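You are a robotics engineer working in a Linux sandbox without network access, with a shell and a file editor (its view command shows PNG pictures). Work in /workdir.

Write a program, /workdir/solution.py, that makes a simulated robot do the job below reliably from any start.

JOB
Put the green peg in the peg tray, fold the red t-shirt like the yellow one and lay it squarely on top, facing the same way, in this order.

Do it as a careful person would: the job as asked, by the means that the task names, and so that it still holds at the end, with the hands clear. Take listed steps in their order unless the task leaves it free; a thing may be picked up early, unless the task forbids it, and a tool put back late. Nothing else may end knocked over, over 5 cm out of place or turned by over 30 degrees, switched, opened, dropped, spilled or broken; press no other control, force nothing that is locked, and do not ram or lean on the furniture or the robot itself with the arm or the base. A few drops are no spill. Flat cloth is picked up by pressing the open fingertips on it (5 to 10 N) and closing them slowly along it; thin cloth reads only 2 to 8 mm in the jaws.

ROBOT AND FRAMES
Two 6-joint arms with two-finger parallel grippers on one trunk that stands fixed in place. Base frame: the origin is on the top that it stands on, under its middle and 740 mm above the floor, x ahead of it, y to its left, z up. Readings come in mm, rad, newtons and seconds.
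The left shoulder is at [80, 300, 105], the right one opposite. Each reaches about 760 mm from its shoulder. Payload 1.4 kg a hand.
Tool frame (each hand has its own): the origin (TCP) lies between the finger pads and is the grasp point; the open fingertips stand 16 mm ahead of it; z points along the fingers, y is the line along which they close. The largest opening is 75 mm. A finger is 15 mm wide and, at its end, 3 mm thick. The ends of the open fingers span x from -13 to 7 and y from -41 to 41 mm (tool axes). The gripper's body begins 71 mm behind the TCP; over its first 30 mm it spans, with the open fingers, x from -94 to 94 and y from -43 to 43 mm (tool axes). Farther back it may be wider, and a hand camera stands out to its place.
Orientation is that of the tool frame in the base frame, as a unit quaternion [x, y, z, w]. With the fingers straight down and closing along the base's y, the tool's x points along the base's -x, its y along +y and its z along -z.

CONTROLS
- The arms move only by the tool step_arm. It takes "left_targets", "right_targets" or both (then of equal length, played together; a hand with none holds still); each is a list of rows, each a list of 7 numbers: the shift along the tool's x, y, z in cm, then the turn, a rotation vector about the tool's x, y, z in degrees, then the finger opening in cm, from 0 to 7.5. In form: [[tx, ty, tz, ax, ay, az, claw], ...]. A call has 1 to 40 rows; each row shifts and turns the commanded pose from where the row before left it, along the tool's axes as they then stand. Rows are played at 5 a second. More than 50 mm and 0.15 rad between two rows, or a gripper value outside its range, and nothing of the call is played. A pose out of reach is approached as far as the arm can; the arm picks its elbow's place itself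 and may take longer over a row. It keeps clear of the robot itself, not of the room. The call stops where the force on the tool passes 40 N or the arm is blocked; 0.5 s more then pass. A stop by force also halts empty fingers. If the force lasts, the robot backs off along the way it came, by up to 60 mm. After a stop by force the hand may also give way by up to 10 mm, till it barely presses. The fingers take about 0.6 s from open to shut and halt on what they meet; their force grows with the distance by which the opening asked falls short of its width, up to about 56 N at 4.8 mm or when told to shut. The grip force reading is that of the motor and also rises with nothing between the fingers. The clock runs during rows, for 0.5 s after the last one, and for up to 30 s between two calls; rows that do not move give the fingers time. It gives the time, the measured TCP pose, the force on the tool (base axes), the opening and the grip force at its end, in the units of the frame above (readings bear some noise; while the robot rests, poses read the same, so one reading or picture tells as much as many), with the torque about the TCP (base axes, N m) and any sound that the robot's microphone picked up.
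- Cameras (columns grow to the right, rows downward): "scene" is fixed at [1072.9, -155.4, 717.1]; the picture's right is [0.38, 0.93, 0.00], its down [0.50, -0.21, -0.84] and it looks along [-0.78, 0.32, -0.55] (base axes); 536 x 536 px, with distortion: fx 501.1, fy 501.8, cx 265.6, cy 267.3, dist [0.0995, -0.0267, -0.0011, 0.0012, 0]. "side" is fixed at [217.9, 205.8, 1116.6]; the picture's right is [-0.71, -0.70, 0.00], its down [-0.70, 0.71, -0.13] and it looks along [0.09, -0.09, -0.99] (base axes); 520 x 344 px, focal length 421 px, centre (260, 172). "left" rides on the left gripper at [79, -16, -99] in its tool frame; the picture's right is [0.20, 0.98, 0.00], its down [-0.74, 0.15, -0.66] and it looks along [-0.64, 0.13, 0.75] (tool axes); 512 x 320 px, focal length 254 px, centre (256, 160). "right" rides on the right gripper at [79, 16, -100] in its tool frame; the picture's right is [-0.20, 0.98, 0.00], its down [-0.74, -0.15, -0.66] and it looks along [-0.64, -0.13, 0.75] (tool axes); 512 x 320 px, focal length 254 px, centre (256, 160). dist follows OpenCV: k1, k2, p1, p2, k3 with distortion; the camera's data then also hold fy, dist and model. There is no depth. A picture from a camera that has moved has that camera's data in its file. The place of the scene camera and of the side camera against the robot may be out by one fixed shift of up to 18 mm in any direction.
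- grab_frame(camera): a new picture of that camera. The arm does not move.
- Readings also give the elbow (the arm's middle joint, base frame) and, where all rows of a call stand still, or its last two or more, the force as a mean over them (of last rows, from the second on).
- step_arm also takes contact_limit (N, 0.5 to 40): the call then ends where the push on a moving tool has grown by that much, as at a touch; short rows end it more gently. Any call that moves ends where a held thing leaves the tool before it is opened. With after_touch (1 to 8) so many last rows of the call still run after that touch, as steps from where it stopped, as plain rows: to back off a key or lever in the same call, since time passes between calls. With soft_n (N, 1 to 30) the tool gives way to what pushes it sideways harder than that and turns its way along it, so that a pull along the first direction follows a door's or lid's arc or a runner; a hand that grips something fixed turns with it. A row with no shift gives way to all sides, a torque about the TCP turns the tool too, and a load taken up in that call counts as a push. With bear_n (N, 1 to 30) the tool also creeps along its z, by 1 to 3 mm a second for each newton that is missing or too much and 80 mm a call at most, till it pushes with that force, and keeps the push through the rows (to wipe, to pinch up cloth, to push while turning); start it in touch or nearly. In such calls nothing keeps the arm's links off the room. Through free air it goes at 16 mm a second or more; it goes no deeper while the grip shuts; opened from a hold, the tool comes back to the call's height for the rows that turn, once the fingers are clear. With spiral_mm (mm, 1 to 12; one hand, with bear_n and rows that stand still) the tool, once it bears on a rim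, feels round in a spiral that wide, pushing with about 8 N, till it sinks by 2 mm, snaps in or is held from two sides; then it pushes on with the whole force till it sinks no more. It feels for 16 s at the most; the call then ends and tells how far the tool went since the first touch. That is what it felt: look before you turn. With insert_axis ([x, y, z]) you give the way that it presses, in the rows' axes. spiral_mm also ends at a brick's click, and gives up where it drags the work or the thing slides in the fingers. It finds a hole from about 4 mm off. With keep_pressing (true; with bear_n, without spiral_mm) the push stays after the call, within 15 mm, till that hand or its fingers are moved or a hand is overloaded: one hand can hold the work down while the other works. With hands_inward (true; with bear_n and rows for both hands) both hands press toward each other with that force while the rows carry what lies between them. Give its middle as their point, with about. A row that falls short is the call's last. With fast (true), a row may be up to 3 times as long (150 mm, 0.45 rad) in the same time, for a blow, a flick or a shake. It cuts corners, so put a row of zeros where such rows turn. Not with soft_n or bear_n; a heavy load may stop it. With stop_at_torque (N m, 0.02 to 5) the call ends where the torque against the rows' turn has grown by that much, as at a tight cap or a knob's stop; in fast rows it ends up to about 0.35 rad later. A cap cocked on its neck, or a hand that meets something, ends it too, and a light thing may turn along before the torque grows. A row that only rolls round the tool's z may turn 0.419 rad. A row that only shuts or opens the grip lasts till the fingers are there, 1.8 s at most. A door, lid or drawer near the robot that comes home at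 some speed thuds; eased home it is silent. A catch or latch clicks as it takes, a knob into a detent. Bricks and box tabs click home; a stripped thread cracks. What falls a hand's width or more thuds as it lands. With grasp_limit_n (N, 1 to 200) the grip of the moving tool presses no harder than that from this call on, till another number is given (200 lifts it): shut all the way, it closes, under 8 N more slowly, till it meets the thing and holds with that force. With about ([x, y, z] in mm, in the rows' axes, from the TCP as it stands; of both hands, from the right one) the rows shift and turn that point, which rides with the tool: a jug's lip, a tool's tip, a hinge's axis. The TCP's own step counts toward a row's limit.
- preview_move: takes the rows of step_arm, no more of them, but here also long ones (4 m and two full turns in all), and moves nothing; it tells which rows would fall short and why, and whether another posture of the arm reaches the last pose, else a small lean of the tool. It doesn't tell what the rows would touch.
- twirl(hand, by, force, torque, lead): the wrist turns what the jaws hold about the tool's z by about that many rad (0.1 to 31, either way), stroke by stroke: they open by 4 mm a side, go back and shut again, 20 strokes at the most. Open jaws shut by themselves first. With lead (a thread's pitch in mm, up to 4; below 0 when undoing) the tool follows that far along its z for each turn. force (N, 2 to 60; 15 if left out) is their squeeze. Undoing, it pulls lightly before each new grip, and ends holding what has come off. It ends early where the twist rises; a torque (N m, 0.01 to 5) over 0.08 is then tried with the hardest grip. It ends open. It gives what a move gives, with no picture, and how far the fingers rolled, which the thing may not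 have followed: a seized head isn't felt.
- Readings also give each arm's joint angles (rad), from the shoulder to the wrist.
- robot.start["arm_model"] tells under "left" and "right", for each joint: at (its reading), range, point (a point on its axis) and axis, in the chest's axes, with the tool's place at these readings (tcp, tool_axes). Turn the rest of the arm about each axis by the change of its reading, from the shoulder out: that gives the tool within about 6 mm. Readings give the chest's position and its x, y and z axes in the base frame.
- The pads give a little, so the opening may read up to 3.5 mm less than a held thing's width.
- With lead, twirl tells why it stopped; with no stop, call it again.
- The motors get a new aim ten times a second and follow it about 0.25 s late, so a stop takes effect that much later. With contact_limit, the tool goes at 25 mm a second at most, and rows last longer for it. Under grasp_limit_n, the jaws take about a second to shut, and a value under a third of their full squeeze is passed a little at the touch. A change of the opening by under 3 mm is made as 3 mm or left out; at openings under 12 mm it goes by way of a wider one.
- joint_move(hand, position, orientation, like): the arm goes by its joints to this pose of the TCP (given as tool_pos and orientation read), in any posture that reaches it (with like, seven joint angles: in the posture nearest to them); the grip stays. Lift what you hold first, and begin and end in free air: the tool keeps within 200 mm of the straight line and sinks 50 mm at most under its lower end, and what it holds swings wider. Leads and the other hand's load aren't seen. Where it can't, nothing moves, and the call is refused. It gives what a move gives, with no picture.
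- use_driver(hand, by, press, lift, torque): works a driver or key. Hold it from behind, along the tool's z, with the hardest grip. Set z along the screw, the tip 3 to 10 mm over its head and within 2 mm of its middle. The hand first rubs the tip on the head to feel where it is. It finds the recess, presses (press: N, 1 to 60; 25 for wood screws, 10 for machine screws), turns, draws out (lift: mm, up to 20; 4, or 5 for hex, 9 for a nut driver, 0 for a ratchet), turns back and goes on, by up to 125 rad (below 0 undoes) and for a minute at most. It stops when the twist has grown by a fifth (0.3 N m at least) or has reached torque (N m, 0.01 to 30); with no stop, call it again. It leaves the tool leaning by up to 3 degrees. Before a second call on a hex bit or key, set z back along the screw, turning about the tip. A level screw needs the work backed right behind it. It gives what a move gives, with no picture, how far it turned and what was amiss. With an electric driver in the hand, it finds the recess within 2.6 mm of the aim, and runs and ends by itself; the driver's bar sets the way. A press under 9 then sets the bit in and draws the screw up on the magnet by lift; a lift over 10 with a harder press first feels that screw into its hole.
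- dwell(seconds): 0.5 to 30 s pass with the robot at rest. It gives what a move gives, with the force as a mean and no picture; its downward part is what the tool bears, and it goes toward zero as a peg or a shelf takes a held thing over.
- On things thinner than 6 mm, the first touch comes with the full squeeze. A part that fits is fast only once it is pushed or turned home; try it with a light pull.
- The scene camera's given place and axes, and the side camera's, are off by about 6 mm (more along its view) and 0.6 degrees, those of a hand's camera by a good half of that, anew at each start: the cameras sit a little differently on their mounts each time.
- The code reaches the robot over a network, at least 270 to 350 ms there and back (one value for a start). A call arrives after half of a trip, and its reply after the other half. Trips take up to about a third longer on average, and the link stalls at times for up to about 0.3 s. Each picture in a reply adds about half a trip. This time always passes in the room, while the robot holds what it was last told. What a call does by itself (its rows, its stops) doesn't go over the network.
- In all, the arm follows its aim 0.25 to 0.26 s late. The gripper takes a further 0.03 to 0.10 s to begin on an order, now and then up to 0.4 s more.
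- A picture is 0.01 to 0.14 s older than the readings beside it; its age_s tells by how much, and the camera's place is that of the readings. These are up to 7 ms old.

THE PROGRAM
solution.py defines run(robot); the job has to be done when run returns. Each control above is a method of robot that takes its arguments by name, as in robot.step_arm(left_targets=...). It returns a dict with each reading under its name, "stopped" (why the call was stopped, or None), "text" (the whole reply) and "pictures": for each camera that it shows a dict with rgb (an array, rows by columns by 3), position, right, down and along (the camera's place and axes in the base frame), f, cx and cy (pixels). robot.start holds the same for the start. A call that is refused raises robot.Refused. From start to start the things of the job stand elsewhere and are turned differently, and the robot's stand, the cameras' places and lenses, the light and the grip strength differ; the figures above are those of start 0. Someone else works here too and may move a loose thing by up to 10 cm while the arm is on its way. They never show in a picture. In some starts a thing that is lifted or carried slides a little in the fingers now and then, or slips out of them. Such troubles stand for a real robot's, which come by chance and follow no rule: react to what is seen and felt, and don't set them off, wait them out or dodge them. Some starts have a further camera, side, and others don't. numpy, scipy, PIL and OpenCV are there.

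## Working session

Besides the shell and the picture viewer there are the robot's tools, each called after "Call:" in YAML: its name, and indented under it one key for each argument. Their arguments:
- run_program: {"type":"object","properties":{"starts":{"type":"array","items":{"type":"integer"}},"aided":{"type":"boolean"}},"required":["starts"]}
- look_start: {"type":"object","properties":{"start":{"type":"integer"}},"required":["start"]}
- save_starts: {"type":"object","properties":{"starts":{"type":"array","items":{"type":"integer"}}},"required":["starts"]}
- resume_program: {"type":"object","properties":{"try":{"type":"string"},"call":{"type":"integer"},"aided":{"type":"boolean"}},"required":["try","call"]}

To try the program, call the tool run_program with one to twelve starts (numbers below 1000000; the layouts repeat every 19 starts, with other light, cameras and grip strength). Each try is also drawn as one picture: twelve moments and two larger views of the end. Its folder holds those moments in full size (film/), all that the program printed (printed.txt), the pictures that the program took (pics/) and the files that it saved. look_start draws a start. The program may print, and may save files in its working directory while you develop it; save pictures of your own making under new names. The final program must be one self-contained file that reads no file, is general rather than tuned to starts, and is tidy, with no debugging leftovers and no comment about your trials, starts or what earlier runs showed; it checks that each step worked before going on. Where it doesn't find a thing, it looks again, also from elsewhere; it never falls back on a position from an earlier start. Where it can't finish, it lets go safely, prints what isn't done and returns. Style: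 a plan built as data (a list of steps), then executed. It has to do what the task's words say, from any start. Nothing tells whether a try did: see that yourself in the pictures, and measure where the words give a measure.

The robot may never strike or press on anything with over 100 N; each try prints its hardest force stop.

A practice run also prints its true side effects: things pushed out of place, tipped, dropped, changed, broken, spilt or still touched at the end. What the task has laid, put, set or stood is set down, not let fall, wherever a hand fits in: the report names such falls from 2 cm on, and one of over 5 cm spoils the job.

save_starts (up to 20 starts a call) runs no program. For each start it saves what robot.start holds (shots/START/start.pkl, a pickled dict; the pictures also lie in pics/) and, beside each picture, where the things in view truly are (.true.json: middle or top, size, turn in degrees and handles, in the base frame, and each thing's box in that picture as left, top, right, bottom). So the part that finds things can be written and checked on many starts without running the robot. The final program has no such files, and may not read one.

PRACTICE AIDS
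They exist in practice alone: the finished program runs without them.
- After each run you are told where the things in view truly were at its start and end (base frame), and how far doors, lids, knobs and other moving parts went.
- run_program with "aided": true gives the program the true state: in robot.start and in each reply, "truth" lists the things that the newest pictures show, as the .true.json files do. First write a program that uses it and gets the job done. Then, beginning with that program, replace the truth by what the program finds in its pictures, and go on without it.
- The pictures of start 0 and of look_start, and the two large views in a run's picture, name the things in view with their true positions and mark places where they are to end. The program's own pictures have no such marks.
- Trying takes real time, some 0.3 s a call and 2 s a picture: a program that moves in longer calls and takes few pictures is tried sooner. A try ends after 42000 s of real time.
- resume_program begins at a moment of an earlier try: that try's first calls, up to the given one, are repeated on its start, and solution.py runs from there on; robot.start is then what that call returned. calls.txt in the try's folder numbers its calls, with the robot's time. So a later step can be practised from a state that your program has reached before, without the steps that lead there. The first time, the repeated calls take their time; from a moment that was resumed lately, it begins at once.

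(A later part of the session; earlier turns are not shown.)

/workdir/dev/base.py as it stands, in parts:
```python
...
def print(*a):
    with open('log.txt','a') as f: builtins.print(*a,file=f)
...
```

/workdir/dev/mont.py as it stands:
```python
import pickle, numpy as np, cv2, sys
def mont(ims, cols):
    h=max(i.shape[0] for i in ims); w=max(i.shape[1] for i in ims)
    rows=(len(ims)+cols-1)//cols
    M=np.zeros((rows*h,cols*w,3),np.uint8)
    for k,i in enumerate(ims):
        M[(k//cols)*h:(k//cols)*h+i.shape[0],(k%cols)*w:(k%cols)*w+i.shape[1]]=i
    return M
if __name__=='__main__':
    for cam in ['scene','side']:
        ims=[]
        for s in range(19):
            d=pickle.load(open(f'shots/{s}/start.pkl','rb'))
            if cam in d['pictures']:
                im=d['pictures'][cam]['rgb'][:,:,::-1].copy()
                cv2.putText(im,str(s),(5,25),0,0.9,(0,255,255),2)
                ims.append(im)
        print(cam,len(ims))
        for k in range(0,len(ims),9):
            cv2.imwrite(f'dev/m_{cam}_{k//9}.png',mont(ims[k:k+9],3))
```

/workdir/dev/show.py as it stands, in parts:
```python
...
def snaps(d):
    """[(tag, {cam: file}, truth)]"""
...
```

View /workdir/dev/o1.png

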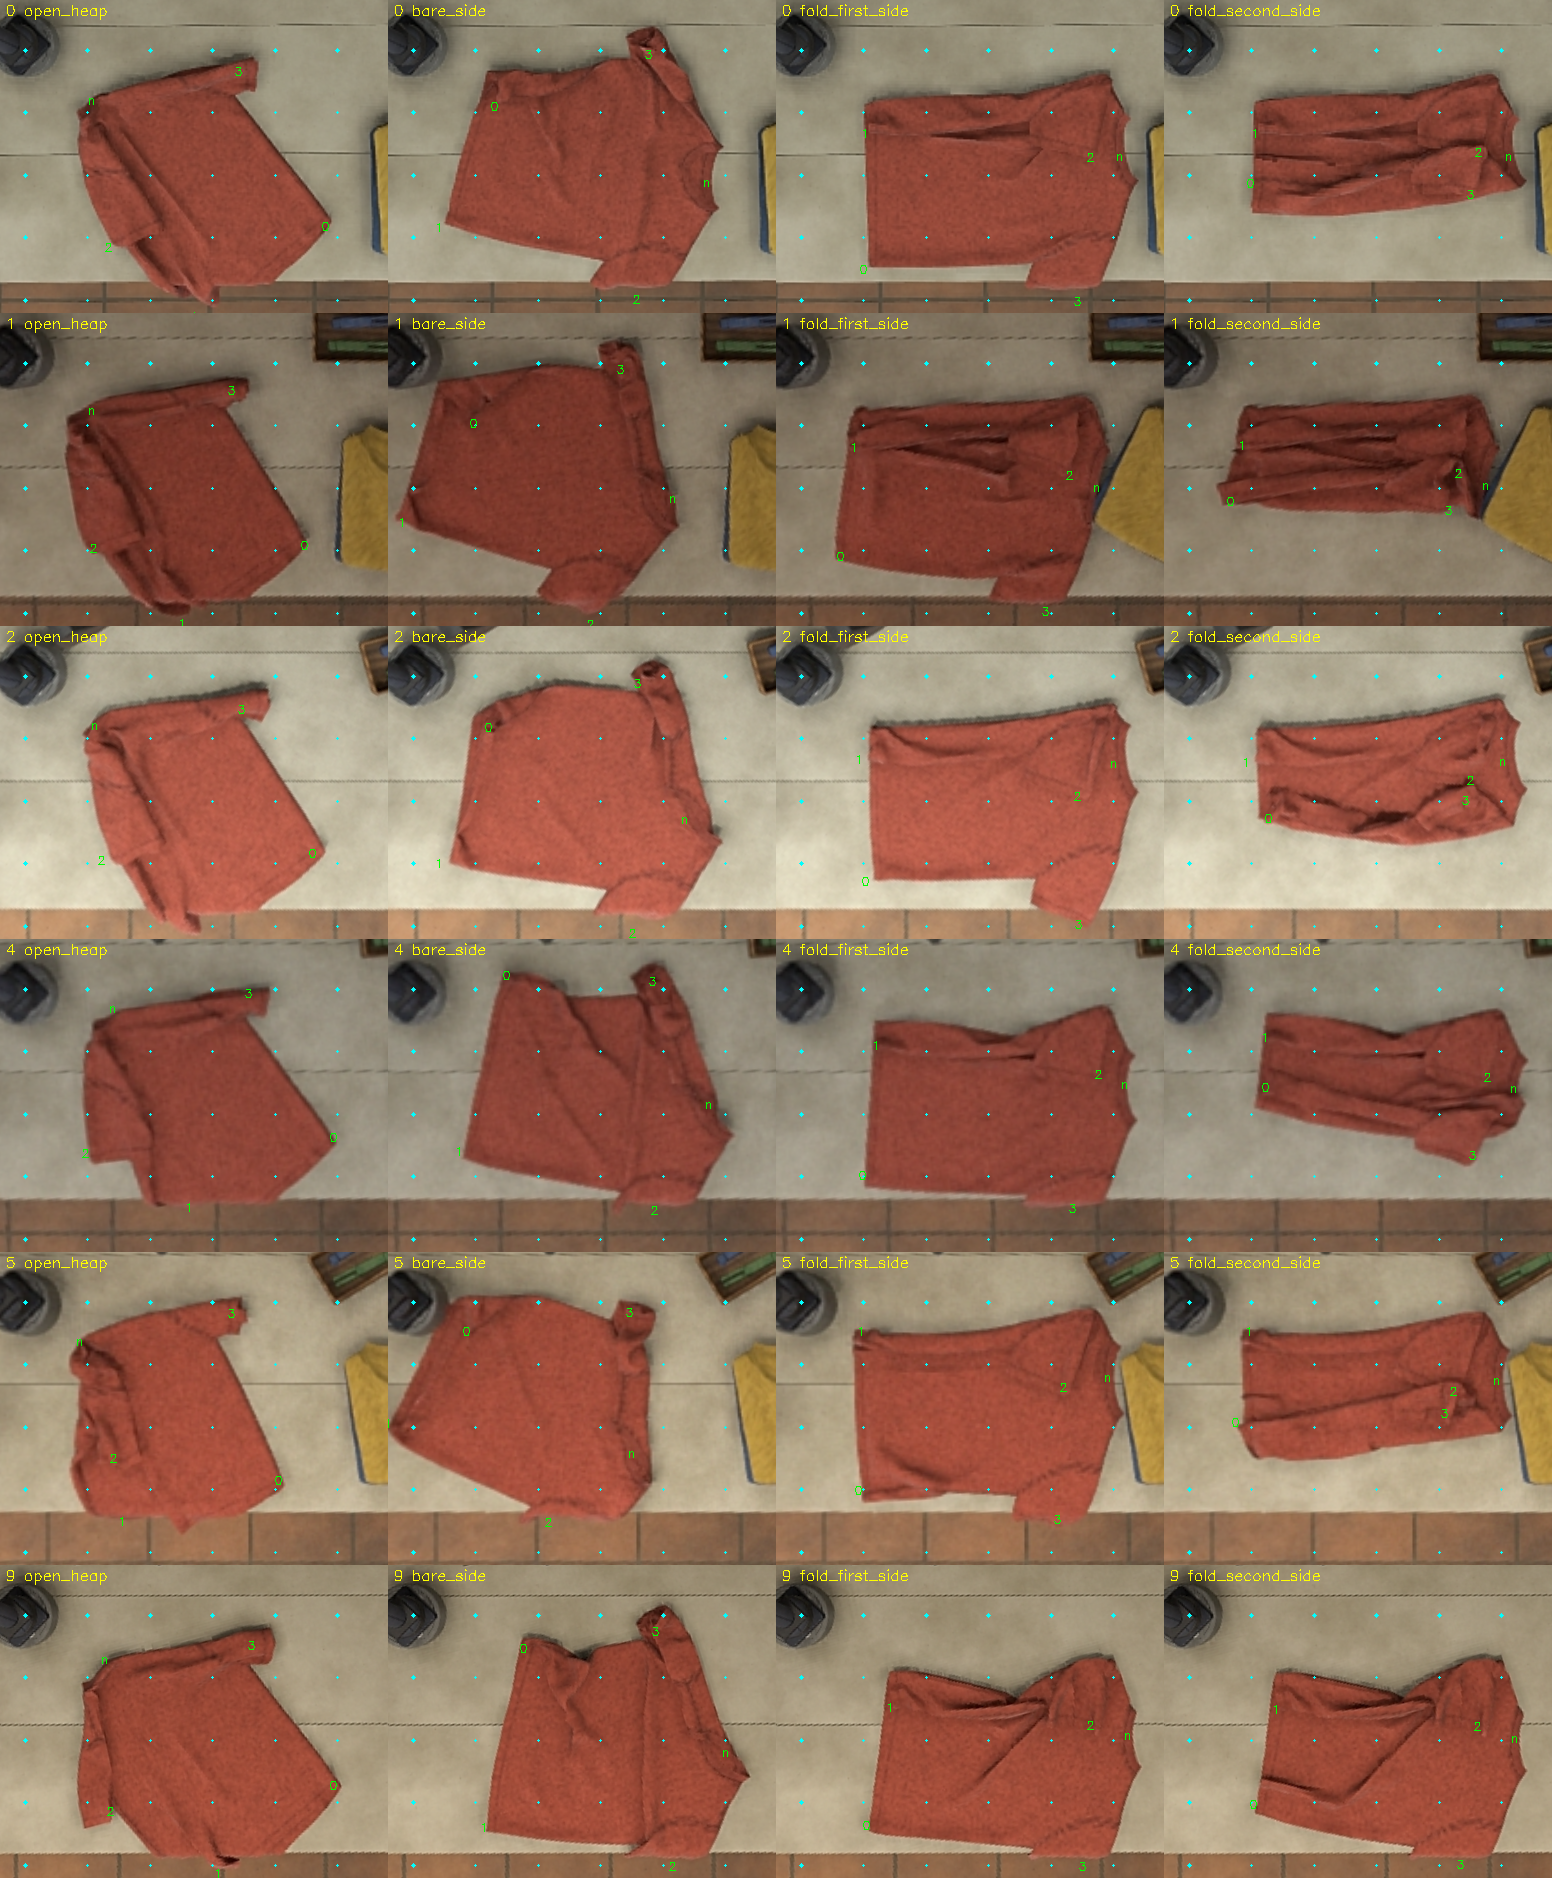

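View /workdir/dev/o2.png

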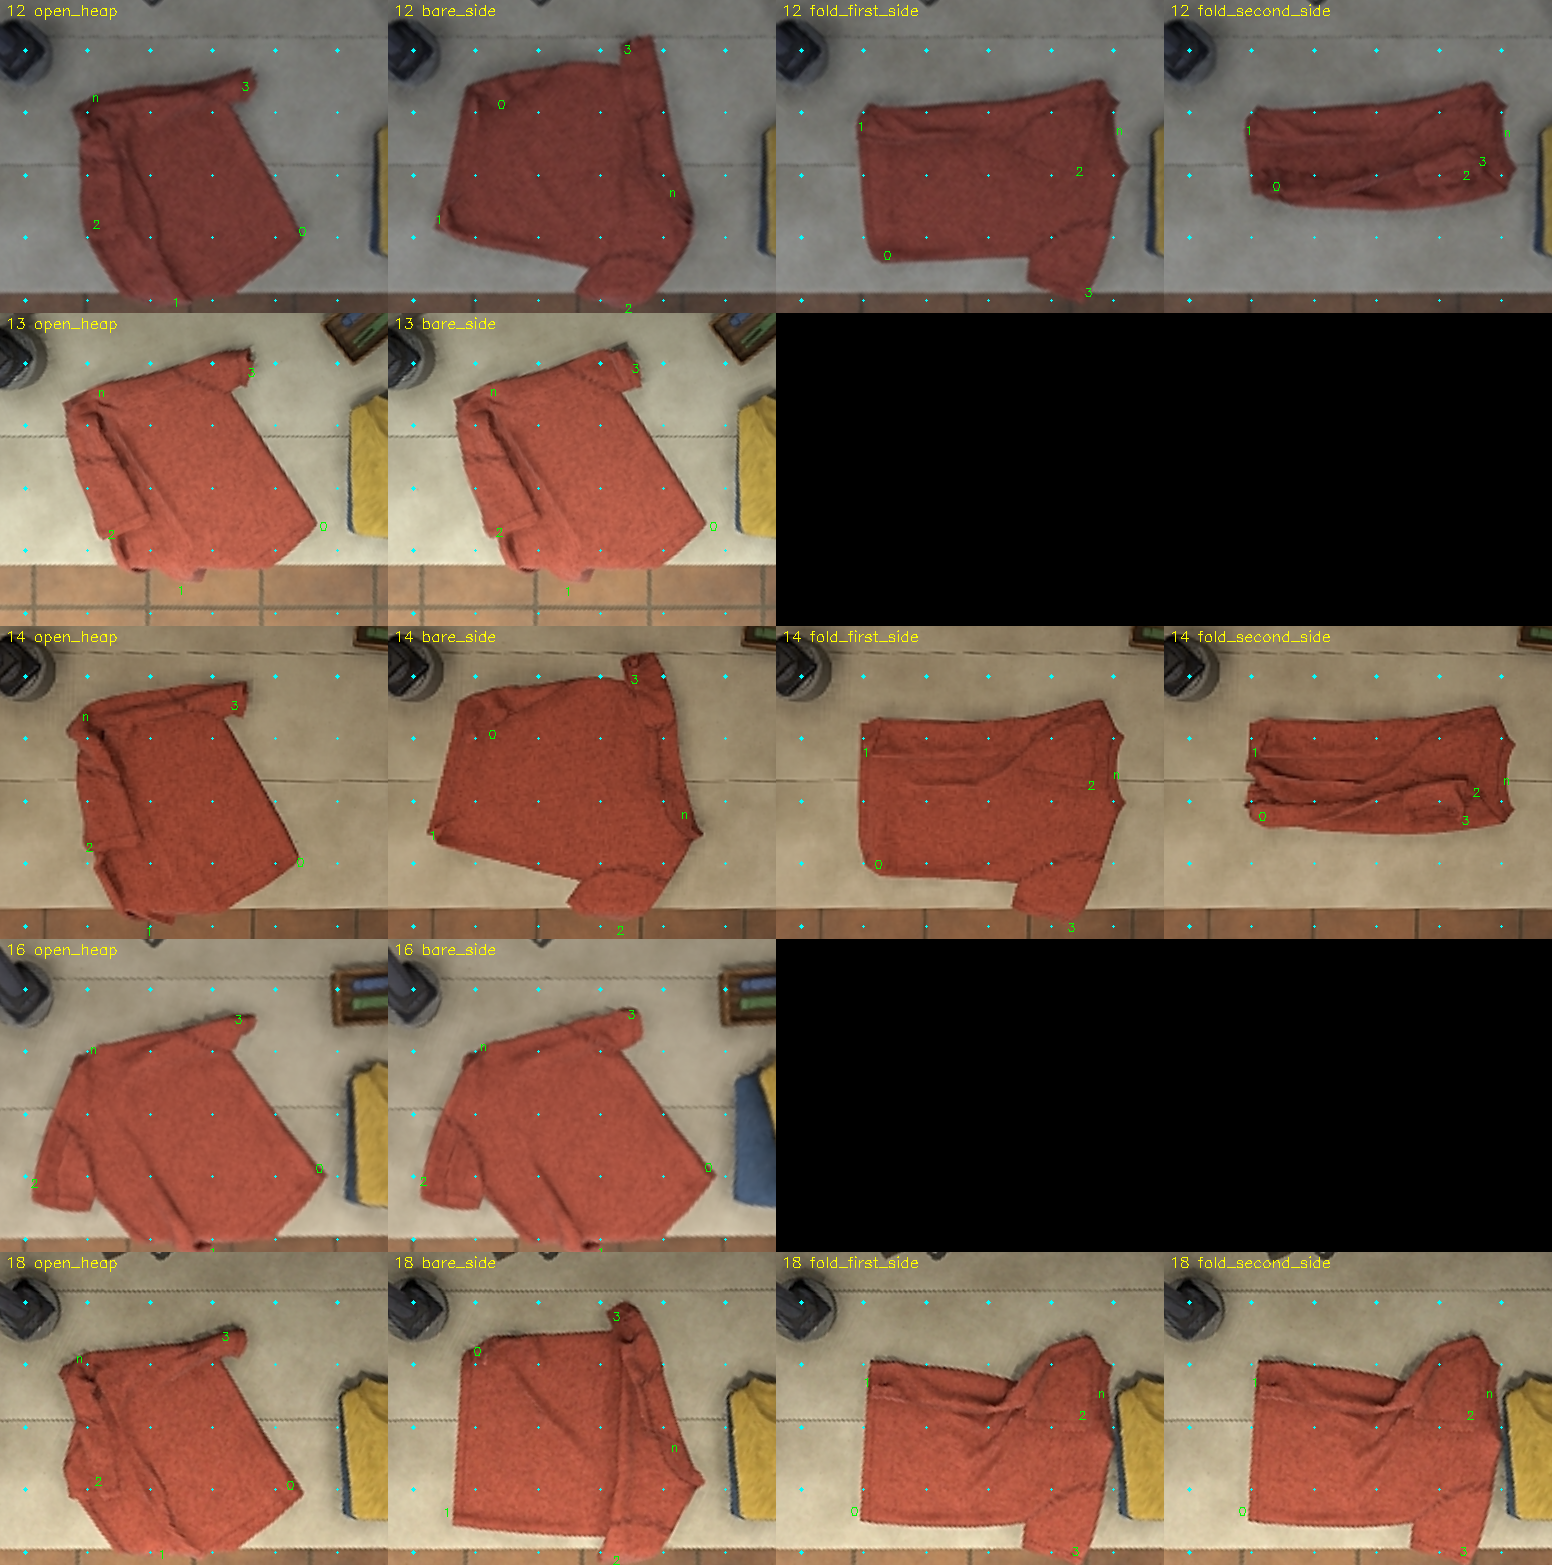

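```bash
cd /workdir; python3 dev/last.py 011 fold_second_side,fold_half,transfer 0 1 2 4 5 12 14 res=1.7 u0=60 u1=920 v0=-400 v1=20; cp dev/o.png dev/o1.png; python3 dev/show.py 011 scene transfer raw sc=0.7 cols=4; cp dev/o.png dev/o2.png
```

```text
(no output)
```

View /workdir/dev/o1.png

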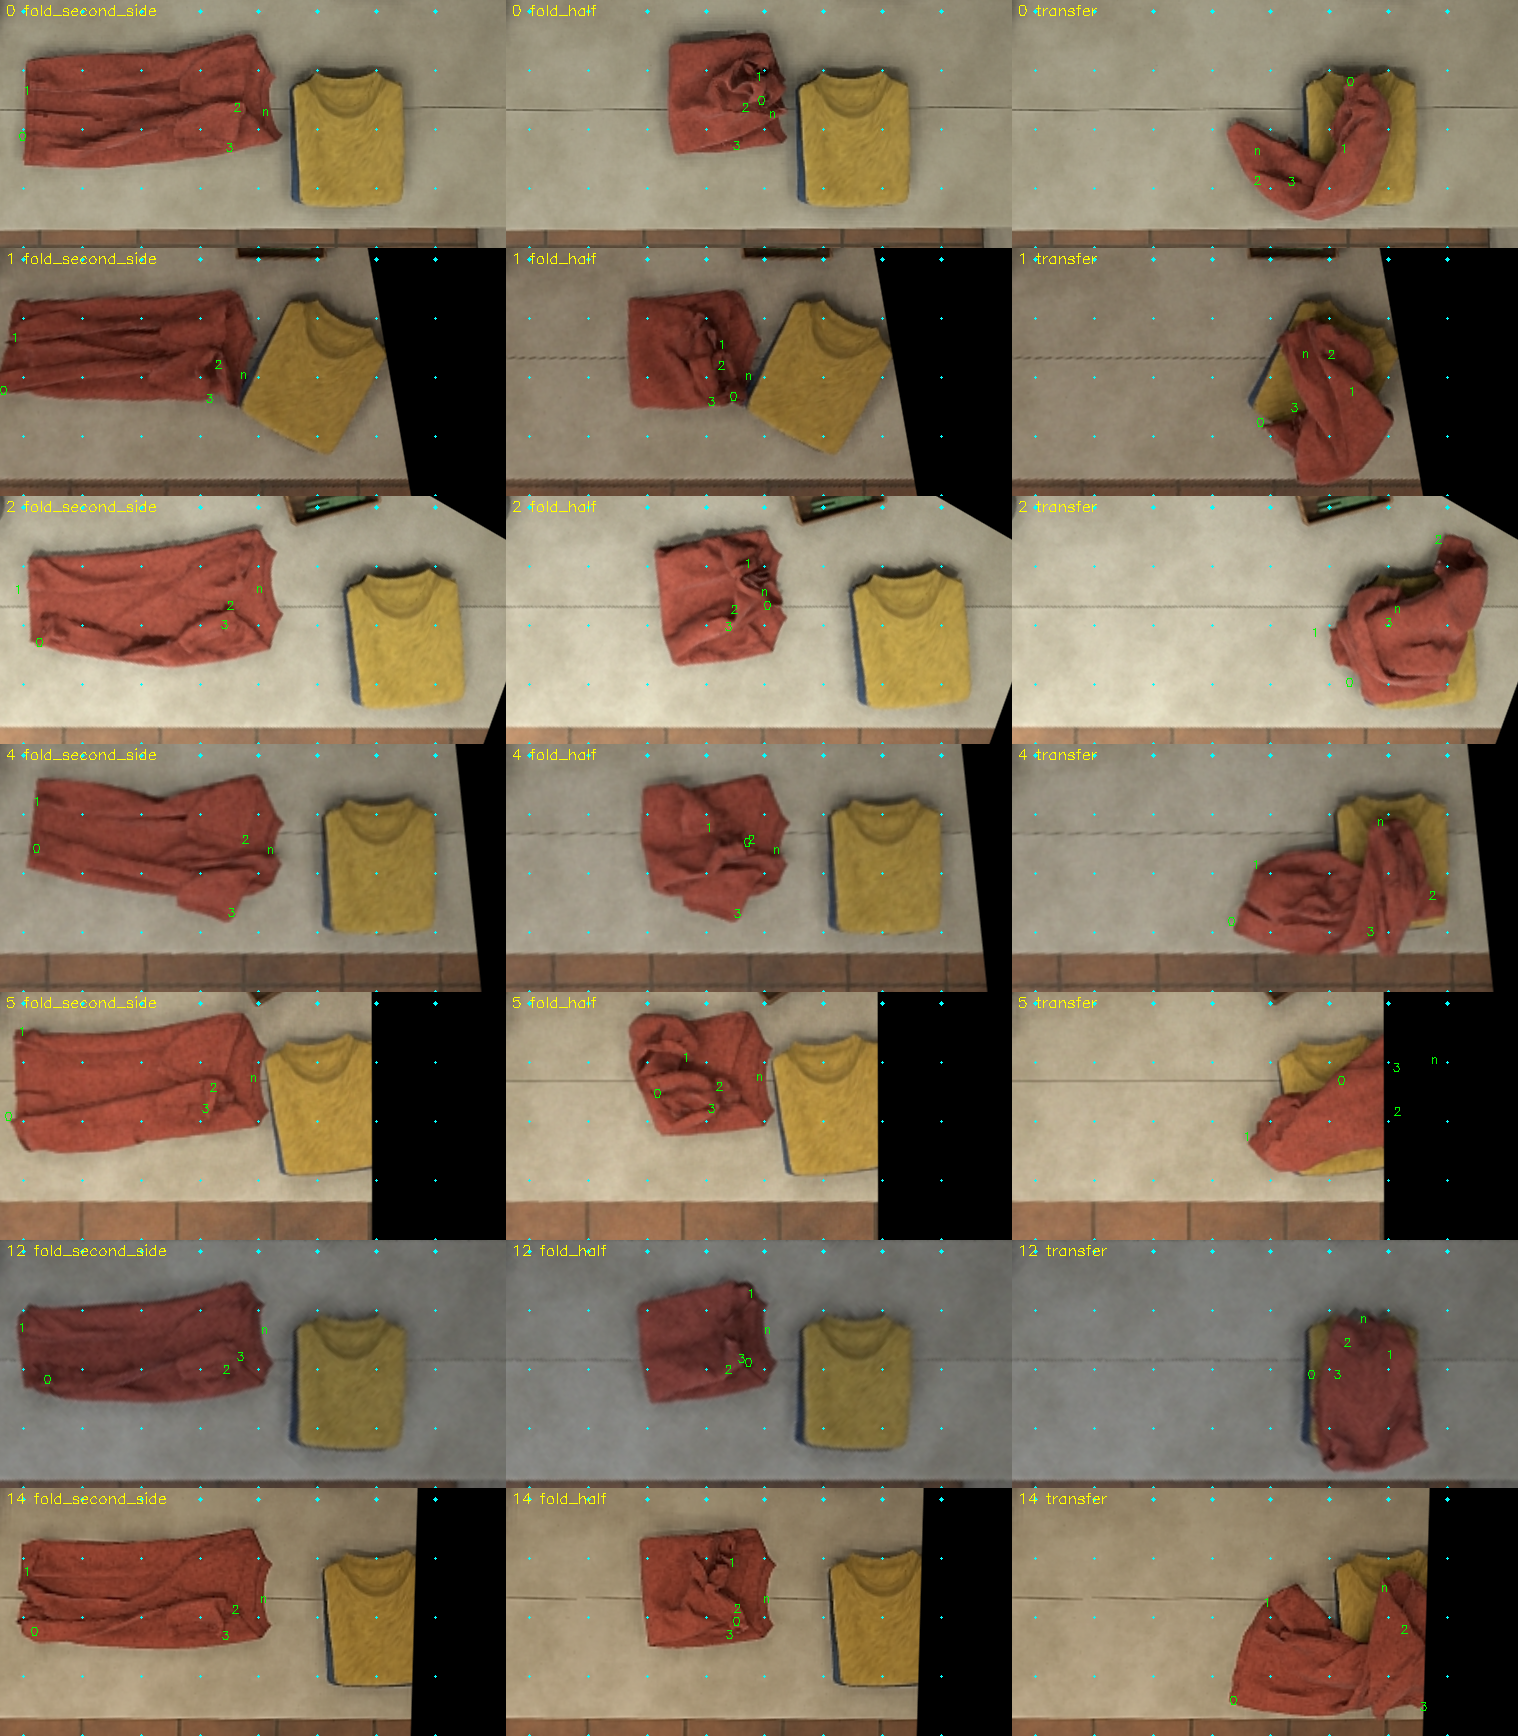

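View /workdir/dev/o2.png

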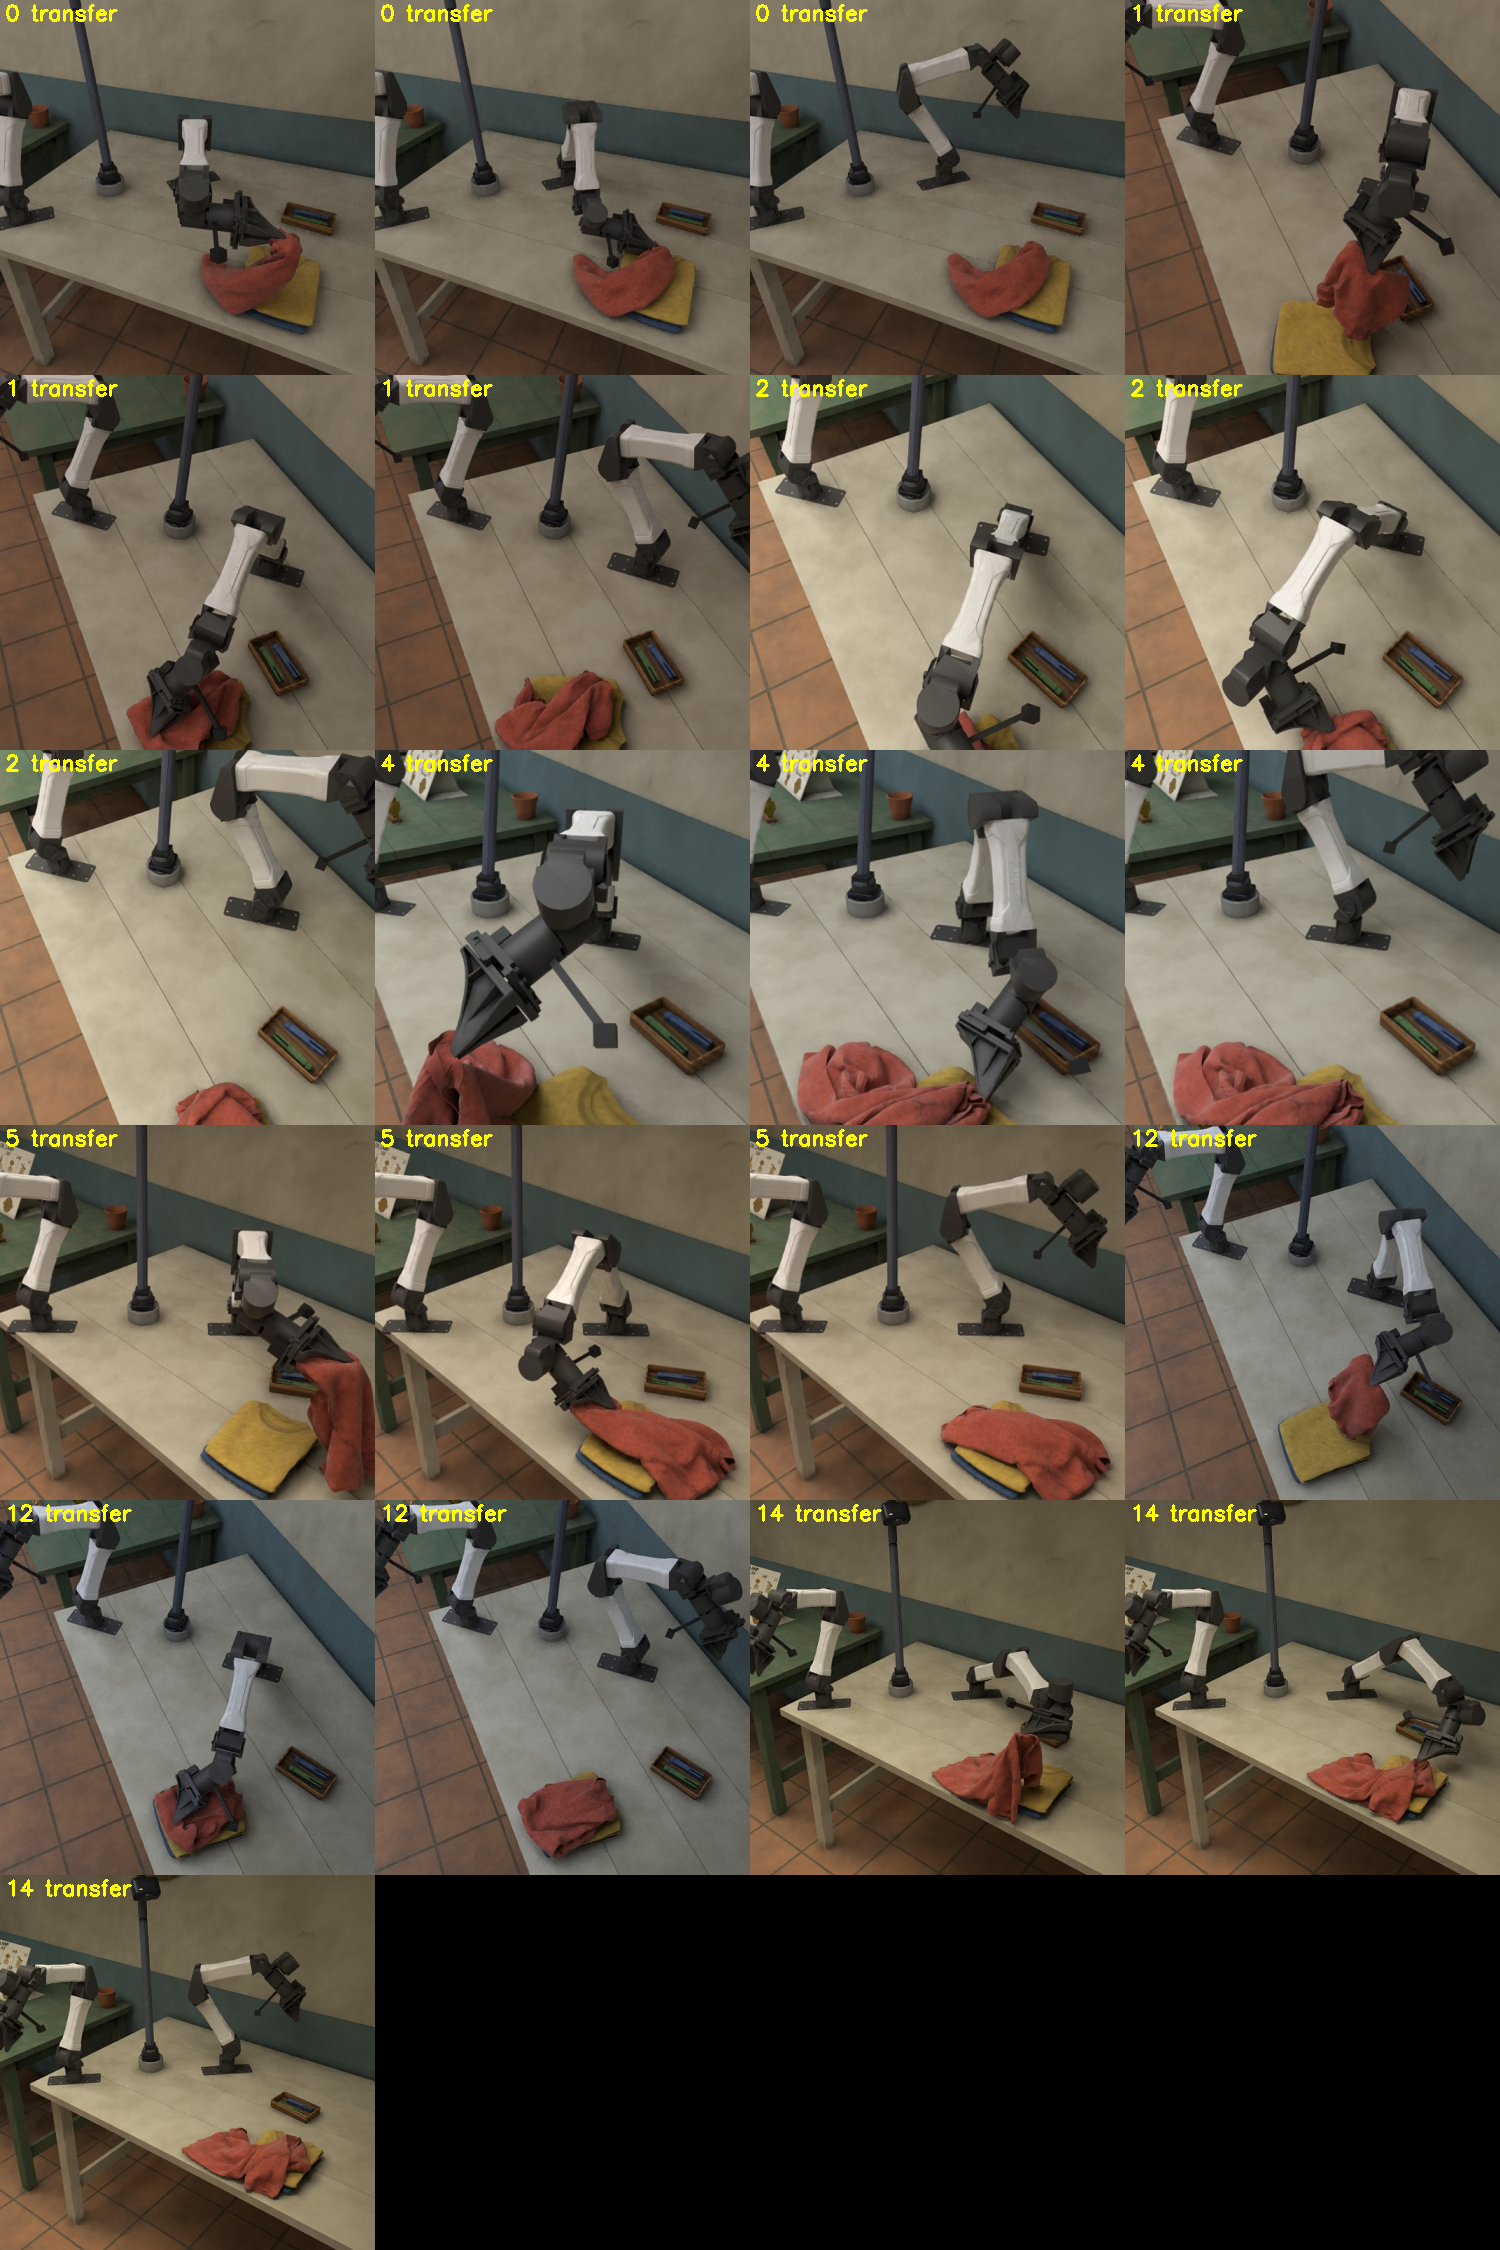

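```bash
cd /workdir; sed -n '/== fold_first_side/,/== fold_second_side/p' runs/011_start1/log.txt | cut -c1-260; echo; sed -n '/== bare_side 0/,/== bare_side 1/p' runs/011_start16/log.txt | cut -c1-260; ls runs/011_start1; python3 - <<'E'
import sys; sys.path.insert(0,'dev')
from show import snaps
for s in (1,16):
    sn=snaps(f'runs/011_start{s}')
    print(s, list(sn[-1][2]))
    last=None
    for tag,got,t in sn:
        k=[n for n in t if 'yellow' in n or 'pile' in n or 'blue t' in n]
        cur=[(n,t[n]['centre'],t[n].get('turn')) for n in k]
        if cur!=last: print(tag,cur)
        last=cur
    print([t[n] for n in k])
E
```

```text
== fold_first_side 0 call 36
   pinch {'right': (array([  13.1, -209. ,    3. ]), 72), 'left': (array([ 346.7, -319.2,    3. ]), 72)}
[101.2s real 1602] fold_first_side rows 33  
     right at [  -9.8 -216.8   43.4] err [-5.  -1.8 -1.6] jerr [ 0.3  0.4  0.2  0.8 -0.9  1.1] tilt 2 open 34.0 F [ 0.8 -1.1  2.4]
     left at [ 347.1 -318.4   47.1] err [0.4 4.8 2.1] jerr [ 0.4 -0.3 -0.   1.2 -0.8  0.5] tilt 2 open 34.0 F [-9.2  7.8 -2.4]
   miss right [  13.1 -209.     3. ] -> [-8. -8.  0.]
   miss left [ 346.7 -319.2    3. ] -> [-8. -2.  0.]
[103.7s real 1611] fold_first_side rows 2  
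     right at [   5.8 -214.    33.2] err [0.7 2.9 0.2] jerr [-0.2  0.1 -0.1 -0.2  1.1 -0.1] tilt 1 open 34.0 F [-1.5  0.6  2.5]
     left at [ 334.9 -321.1   37.3] err [-3.8  0.   4.3] jerr [-0.2 -0.6  0.   0.2 -0.7 -0.1] tilt 1 open 34.0 F [-2.2  1.8  1. ]
[105.1s real 1623] fold_first_side rows 2  
     right at [   6.8 -218.4   22.8] err [ 1.6 -1.4 -0.2] jerr [ 0.1  0.2 -0.1 -0.2 -0.5 -0.5] tilt 1 open 34.0 F [-0.3  1.   2.2]
     left at [ 336.4 -321.6   27.1] err [-2.3 -0.4  4.1] jerr [-0.1 -0.4 -0.2  0.3 -0.4  0. ] tilt 1 open 34.0 F [-0.1 -1.4  2.6]
[108.0s real 1697] fold_first_side rows 10  
     right at [   4.7 -218.7    3.2] err [0.2 0.4 6.2] jerr [ 0.1 -0.5 -1.1  1.8 -0.1  0.2] tilt 1 open 5.9 F [-0.2 -0.8 12.4]
     left at [ 334.6 -316.9    1.6] err [ 1.4 -7.7 23.2] jerr [-0.2 -2.1 -1.3  0.6  0.8  0.4] tilt 2 open 2.0 F [-1.8  0.8  7.5]
[115.8s real 1900] fold_first_side rows 33  
     right at [  96.4 -107.4   12.7] err [-1.4  3.3  0.7] jerr [ 0.2 -0.9  0.7 -0.9  0.9 -0.3] tilt 25 open 2.6 F [ 1.4 -5.6  2.8]
     left at [440.5 -68.6  15.2] err [-3.2 -5.6  3.2] jerr [-0.7 -0.2 -0.3  0.1 -0.7  0.4] tilt 27 open 1.7 F [ 4.1 -1.7  1.6]
[117.9s real 1965] fold_first_side rows 6  
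     right at [ 96.3 -76.5  94.1] err [-1.6 -2.2  2.1] jerr [-0.2 -0.3 -0.   0.6  0.3 -0.6] tilt 21 open 30.4 F [ 0.1 -0.7 -0.7]
     left at [444.5 -28.2  93.4] err [ 0.8 -1.6  1.4] jerr [-0.4 -0.7  0.6 -1.1  0.4 -0.4] tilt 26 open 29.7 F [ 0.4 -0.5 -2.8]
[123.8s real 1990] fold_first_side rows 24  
     left at [475.6 302.8 230.7] err [-1.9 -3.5 -2.3] jerr [-0.8 -0.2  0.2  0.7  0.5 -0.1] tilt 45 open 29.7 F [ 0.4 -0.1 -1.9]
     right at [-133.8 -535.8  251.8] err [1.6 1.2 6.2] jerr [-0.4 -0.4 -0.8  0.4  1.2 -0.4] tilt 46 open 30.4 F [ 1.8 -0.3  2.7]
   truth [[63, -309, 2], [86, -135, 22], [429, -180, 9], [391, -398, -38]] neck [473, -199, 18] open 0.76 top 31.0 
== fold_second_side 0 call 47

== bare_side 0 call 28
   pinch {'right': (array([ 447.8, -273.7,    3. ]), 114), 'left': (array([338.8, -39.2,   2. ]), -156)}
   STANCE bare_side right [ 447.8 -273.7    3. ] tilt 38 off 2 slant -0.3
[69.5s real 937] bare_side rows 22  
     right at [ 467.2 -263.5   52.4] err [ 5.4 -5.8  7.4] jerr [-0.1 -0.6  0.3 -1.4 -1.2 -0.8] tilt 45 open 47.1 F [-8.  -7.7 -2.9]
     left at [352.8 -34.4  45. ] err [2.  0.9 1. ] jerr [ 0.1 -0.5  0.2 -0.1  0.4  0.8] tilt 1 open 46.8 F [-0.4 -0.3  2.8]
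   miss right [ 447.8 -273.7    3. ] -> [58. 26.  0.]
   miss left [338.8 -39.2   2. ] -> [14. -6.  0.]
[72.5s real 958] bare_side rows 4  
     right at [ 505.8 -246.2   54.4] err [0.  1.5 9.4] jerr [-0.1 -0.8 -0.1  0.1  0.9  0.3] tilt 55 open 47.1 F [0.7 0.4 2.3]
     left at [344.8 -38.1  40.2] err [-8.   7.1 -3.8] jerr [-0.  -0.3  1.5  0.3 -1.2 -0.5] tilt 2 open 46.8 F [-4.2  3.1 -1.5]
   miss right [ 447.8 -273.7    3. ] -> [102.  48.   0.]
   miss left [338.8 -39.2   2. ] -> [12. -6.  0.]
[75.8s real 999] bare_side rows 5  
     right at [ 556.4 -225.    57.1] err [ 6.7  0.7 24.1] jerr [ 0.1 -1.  -1.  -1.1 -0.4  0.4] tilt 65 open 47.1 F [-5.9 -8.2  3.1]
     left at [352.3 -45.4  31.5] err [ 1.5 -0.2 -0.5] jerr [ 0.1 -0.2  0.3 -0.5  0.4 -0.2] tilt 4 open 46.8 F [ 3.9 -0.4  1.5]
[77.3s real 1048] bare_side rows 3  
     right at [ 558.7 -220.5   56. ] err [ 8.9  5.2 33. ] jerr [-0.  -1.9 -0.  -2.6  1.4  0.4] tilt 65 open 47.1 F [-4.6 -5.6  4.4]
     left at [347.6 -46.7  21.7] err [-3.2 -1.5 -0.3] jerr [-0.  -0.   0.1 -0.1 -1.2  0.5] tilt 4 open 46.8 F [0.6 0.1 2.9]
[81.3s real 1186] bare_side rows 13 stopped in row 13 (right hand): the arm was blocked (hand on something outside); the commanded pose is now the measured one ['stops so far: 1', 'stopped in row 13 (right hand): the arm was blocked (hand on something outside)
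     right at [ 558.4 -216.    56.5] err [ 55.6  -3.5 128.8] jerr [ -0.4  -6.7  -1.4 -11.7  -0.3  -0.9] tilt 65 open 0.0 F [-7.5 -6.8 -1.7]
     left at [343.4 -45.3   4.7] err [-3.8 -8.2 10.5] jerr [-0.4 -1.6 -1.2  1.  -1.4 -1.2] tilt 9 open 5.5 F [-0.2 -0.6  3.1]
   SETBACK stopped in row 13 (right hand): the arm was blocked (hand on something outside); the commanded pose is now the measured one
[83.5s real 1249] bare_side rows 7  ['stops so far: 1']
     left at [343.8 -43.6 111.4] err [ 0.4  1.8 -3.6] jerr [ 0.2 -0.3  1.1 -0.8  0.1  0.2] tilt 9 open 39.8 F [ 0.3  0.3 -2.6]
     right at [ 553.9 -212.6   85.2] err [ -4.4   3.4 -29.8] jerr [-0.1  2.2 -1.1  2.8  1.7 -0.2] tilt 67 open 40.0 F [ 8.4 10.1 -0.5]
[88.7s real 1261] bare_side rows 21  ['stops so far: 1']
     left at [469.7 308.7 229.2] err [-7.7  2.3 -3.8] jerr [ 0.9 -0.9  0.9  0.5  0.4  1.2] tilt 45 open 39.8 F [ 1.7 -0.6 -2.6]
     right at [-131.6 -530.3  249.8] err [3.9 6.8 4.1] jerr [ 2.4  0.6 -2.3  3.1 -2.3  0.8] tilt 44 open 40.0 F [1.  0.3 2.7]
   truth [[472, -287, 9], [301, -421, -47], [17, -308, 11], [349, -41, 1]] neck [112, -91, 2] open 0.8 top 26.0 
== bare_side 1 call 40
calls.txt
film
film.png
log.txt
pics
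printed.txt
snaps.txt
solution.py
states.pkl
1 ['green peg', 'red t-shirt', 'blue peg', 'peg tray', 'folded yellow t-shirt', 'folded blue t-shirt']
put_peg []
put_peg [('folded yellow t-shirt', [573.0, 264.0, 31.0], None), ('folded blue t-shirt', [575.0, 263.0, 10.0], None)]
fold_second_side [('folded yellow t-shirt', [555.0, 276.0, 31.0], None), ('folded blue t-shirt', [550.0, 270.0, 10.0], None)]
[{'name': 'folded yellow t-shirt', 'centre': [555.0, 276.0, 31.0], 'size': [189.0, 229.0, 21.0], 'yaw': 17.0, 'tilt': 0, 'foot_top_z': [21.0, 42.0]}, {'name': 'folded blue t-shirt', 'centre': [550.0, 270.0, 10.0], 'size': [189.0, 229.0, 21.0], 'yaw': 14.0, 'tilt': 0, 'foot_top_z': [-2.0, 22.0]}]
16 ['green peg', 'red t-shirt', 'blue peg', 'peg tray', 'folded yellow t-shirt', 'folded blue t-shirt']
put_peg []
put_peg [('folded yellow t-shirt', [578.0, 270.0, 31.0], None), ('folded blue t-shirt', [578.0, 267.0, 10.0], None)]
bare_side [('folded yellow t-shirt', [591.0, 322.0, 31.0], None), ('folded blue t-shirt', [578.0, 268.0, 10.0], None)]
[{'name': 'folded yellow t-shirt', 'centre': [591.0, 322.0, 31.0], 'size': [189.0, 229.0, 21.0], 'yaw': 58.0, 'tilt': 0, 'foot_top_z': [21.0, 42.0]}, {'name': 'folded blue t-shirt', 'centre': [578.0, 268.0, 10.0], 'size': [189.0, 229.0, 21.0], 'yaw': 42.0, 'tilt': 0, 'foot_top_z': [-2.0, 22.0]}]
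```

```bash
cd /workdir; python3 dev/last.py 011 fold_half,transfer 12 1 res=0.6 u0=240 u1=780 v0=-400 v1=-20 cols=2
```

```text
(no output)
```

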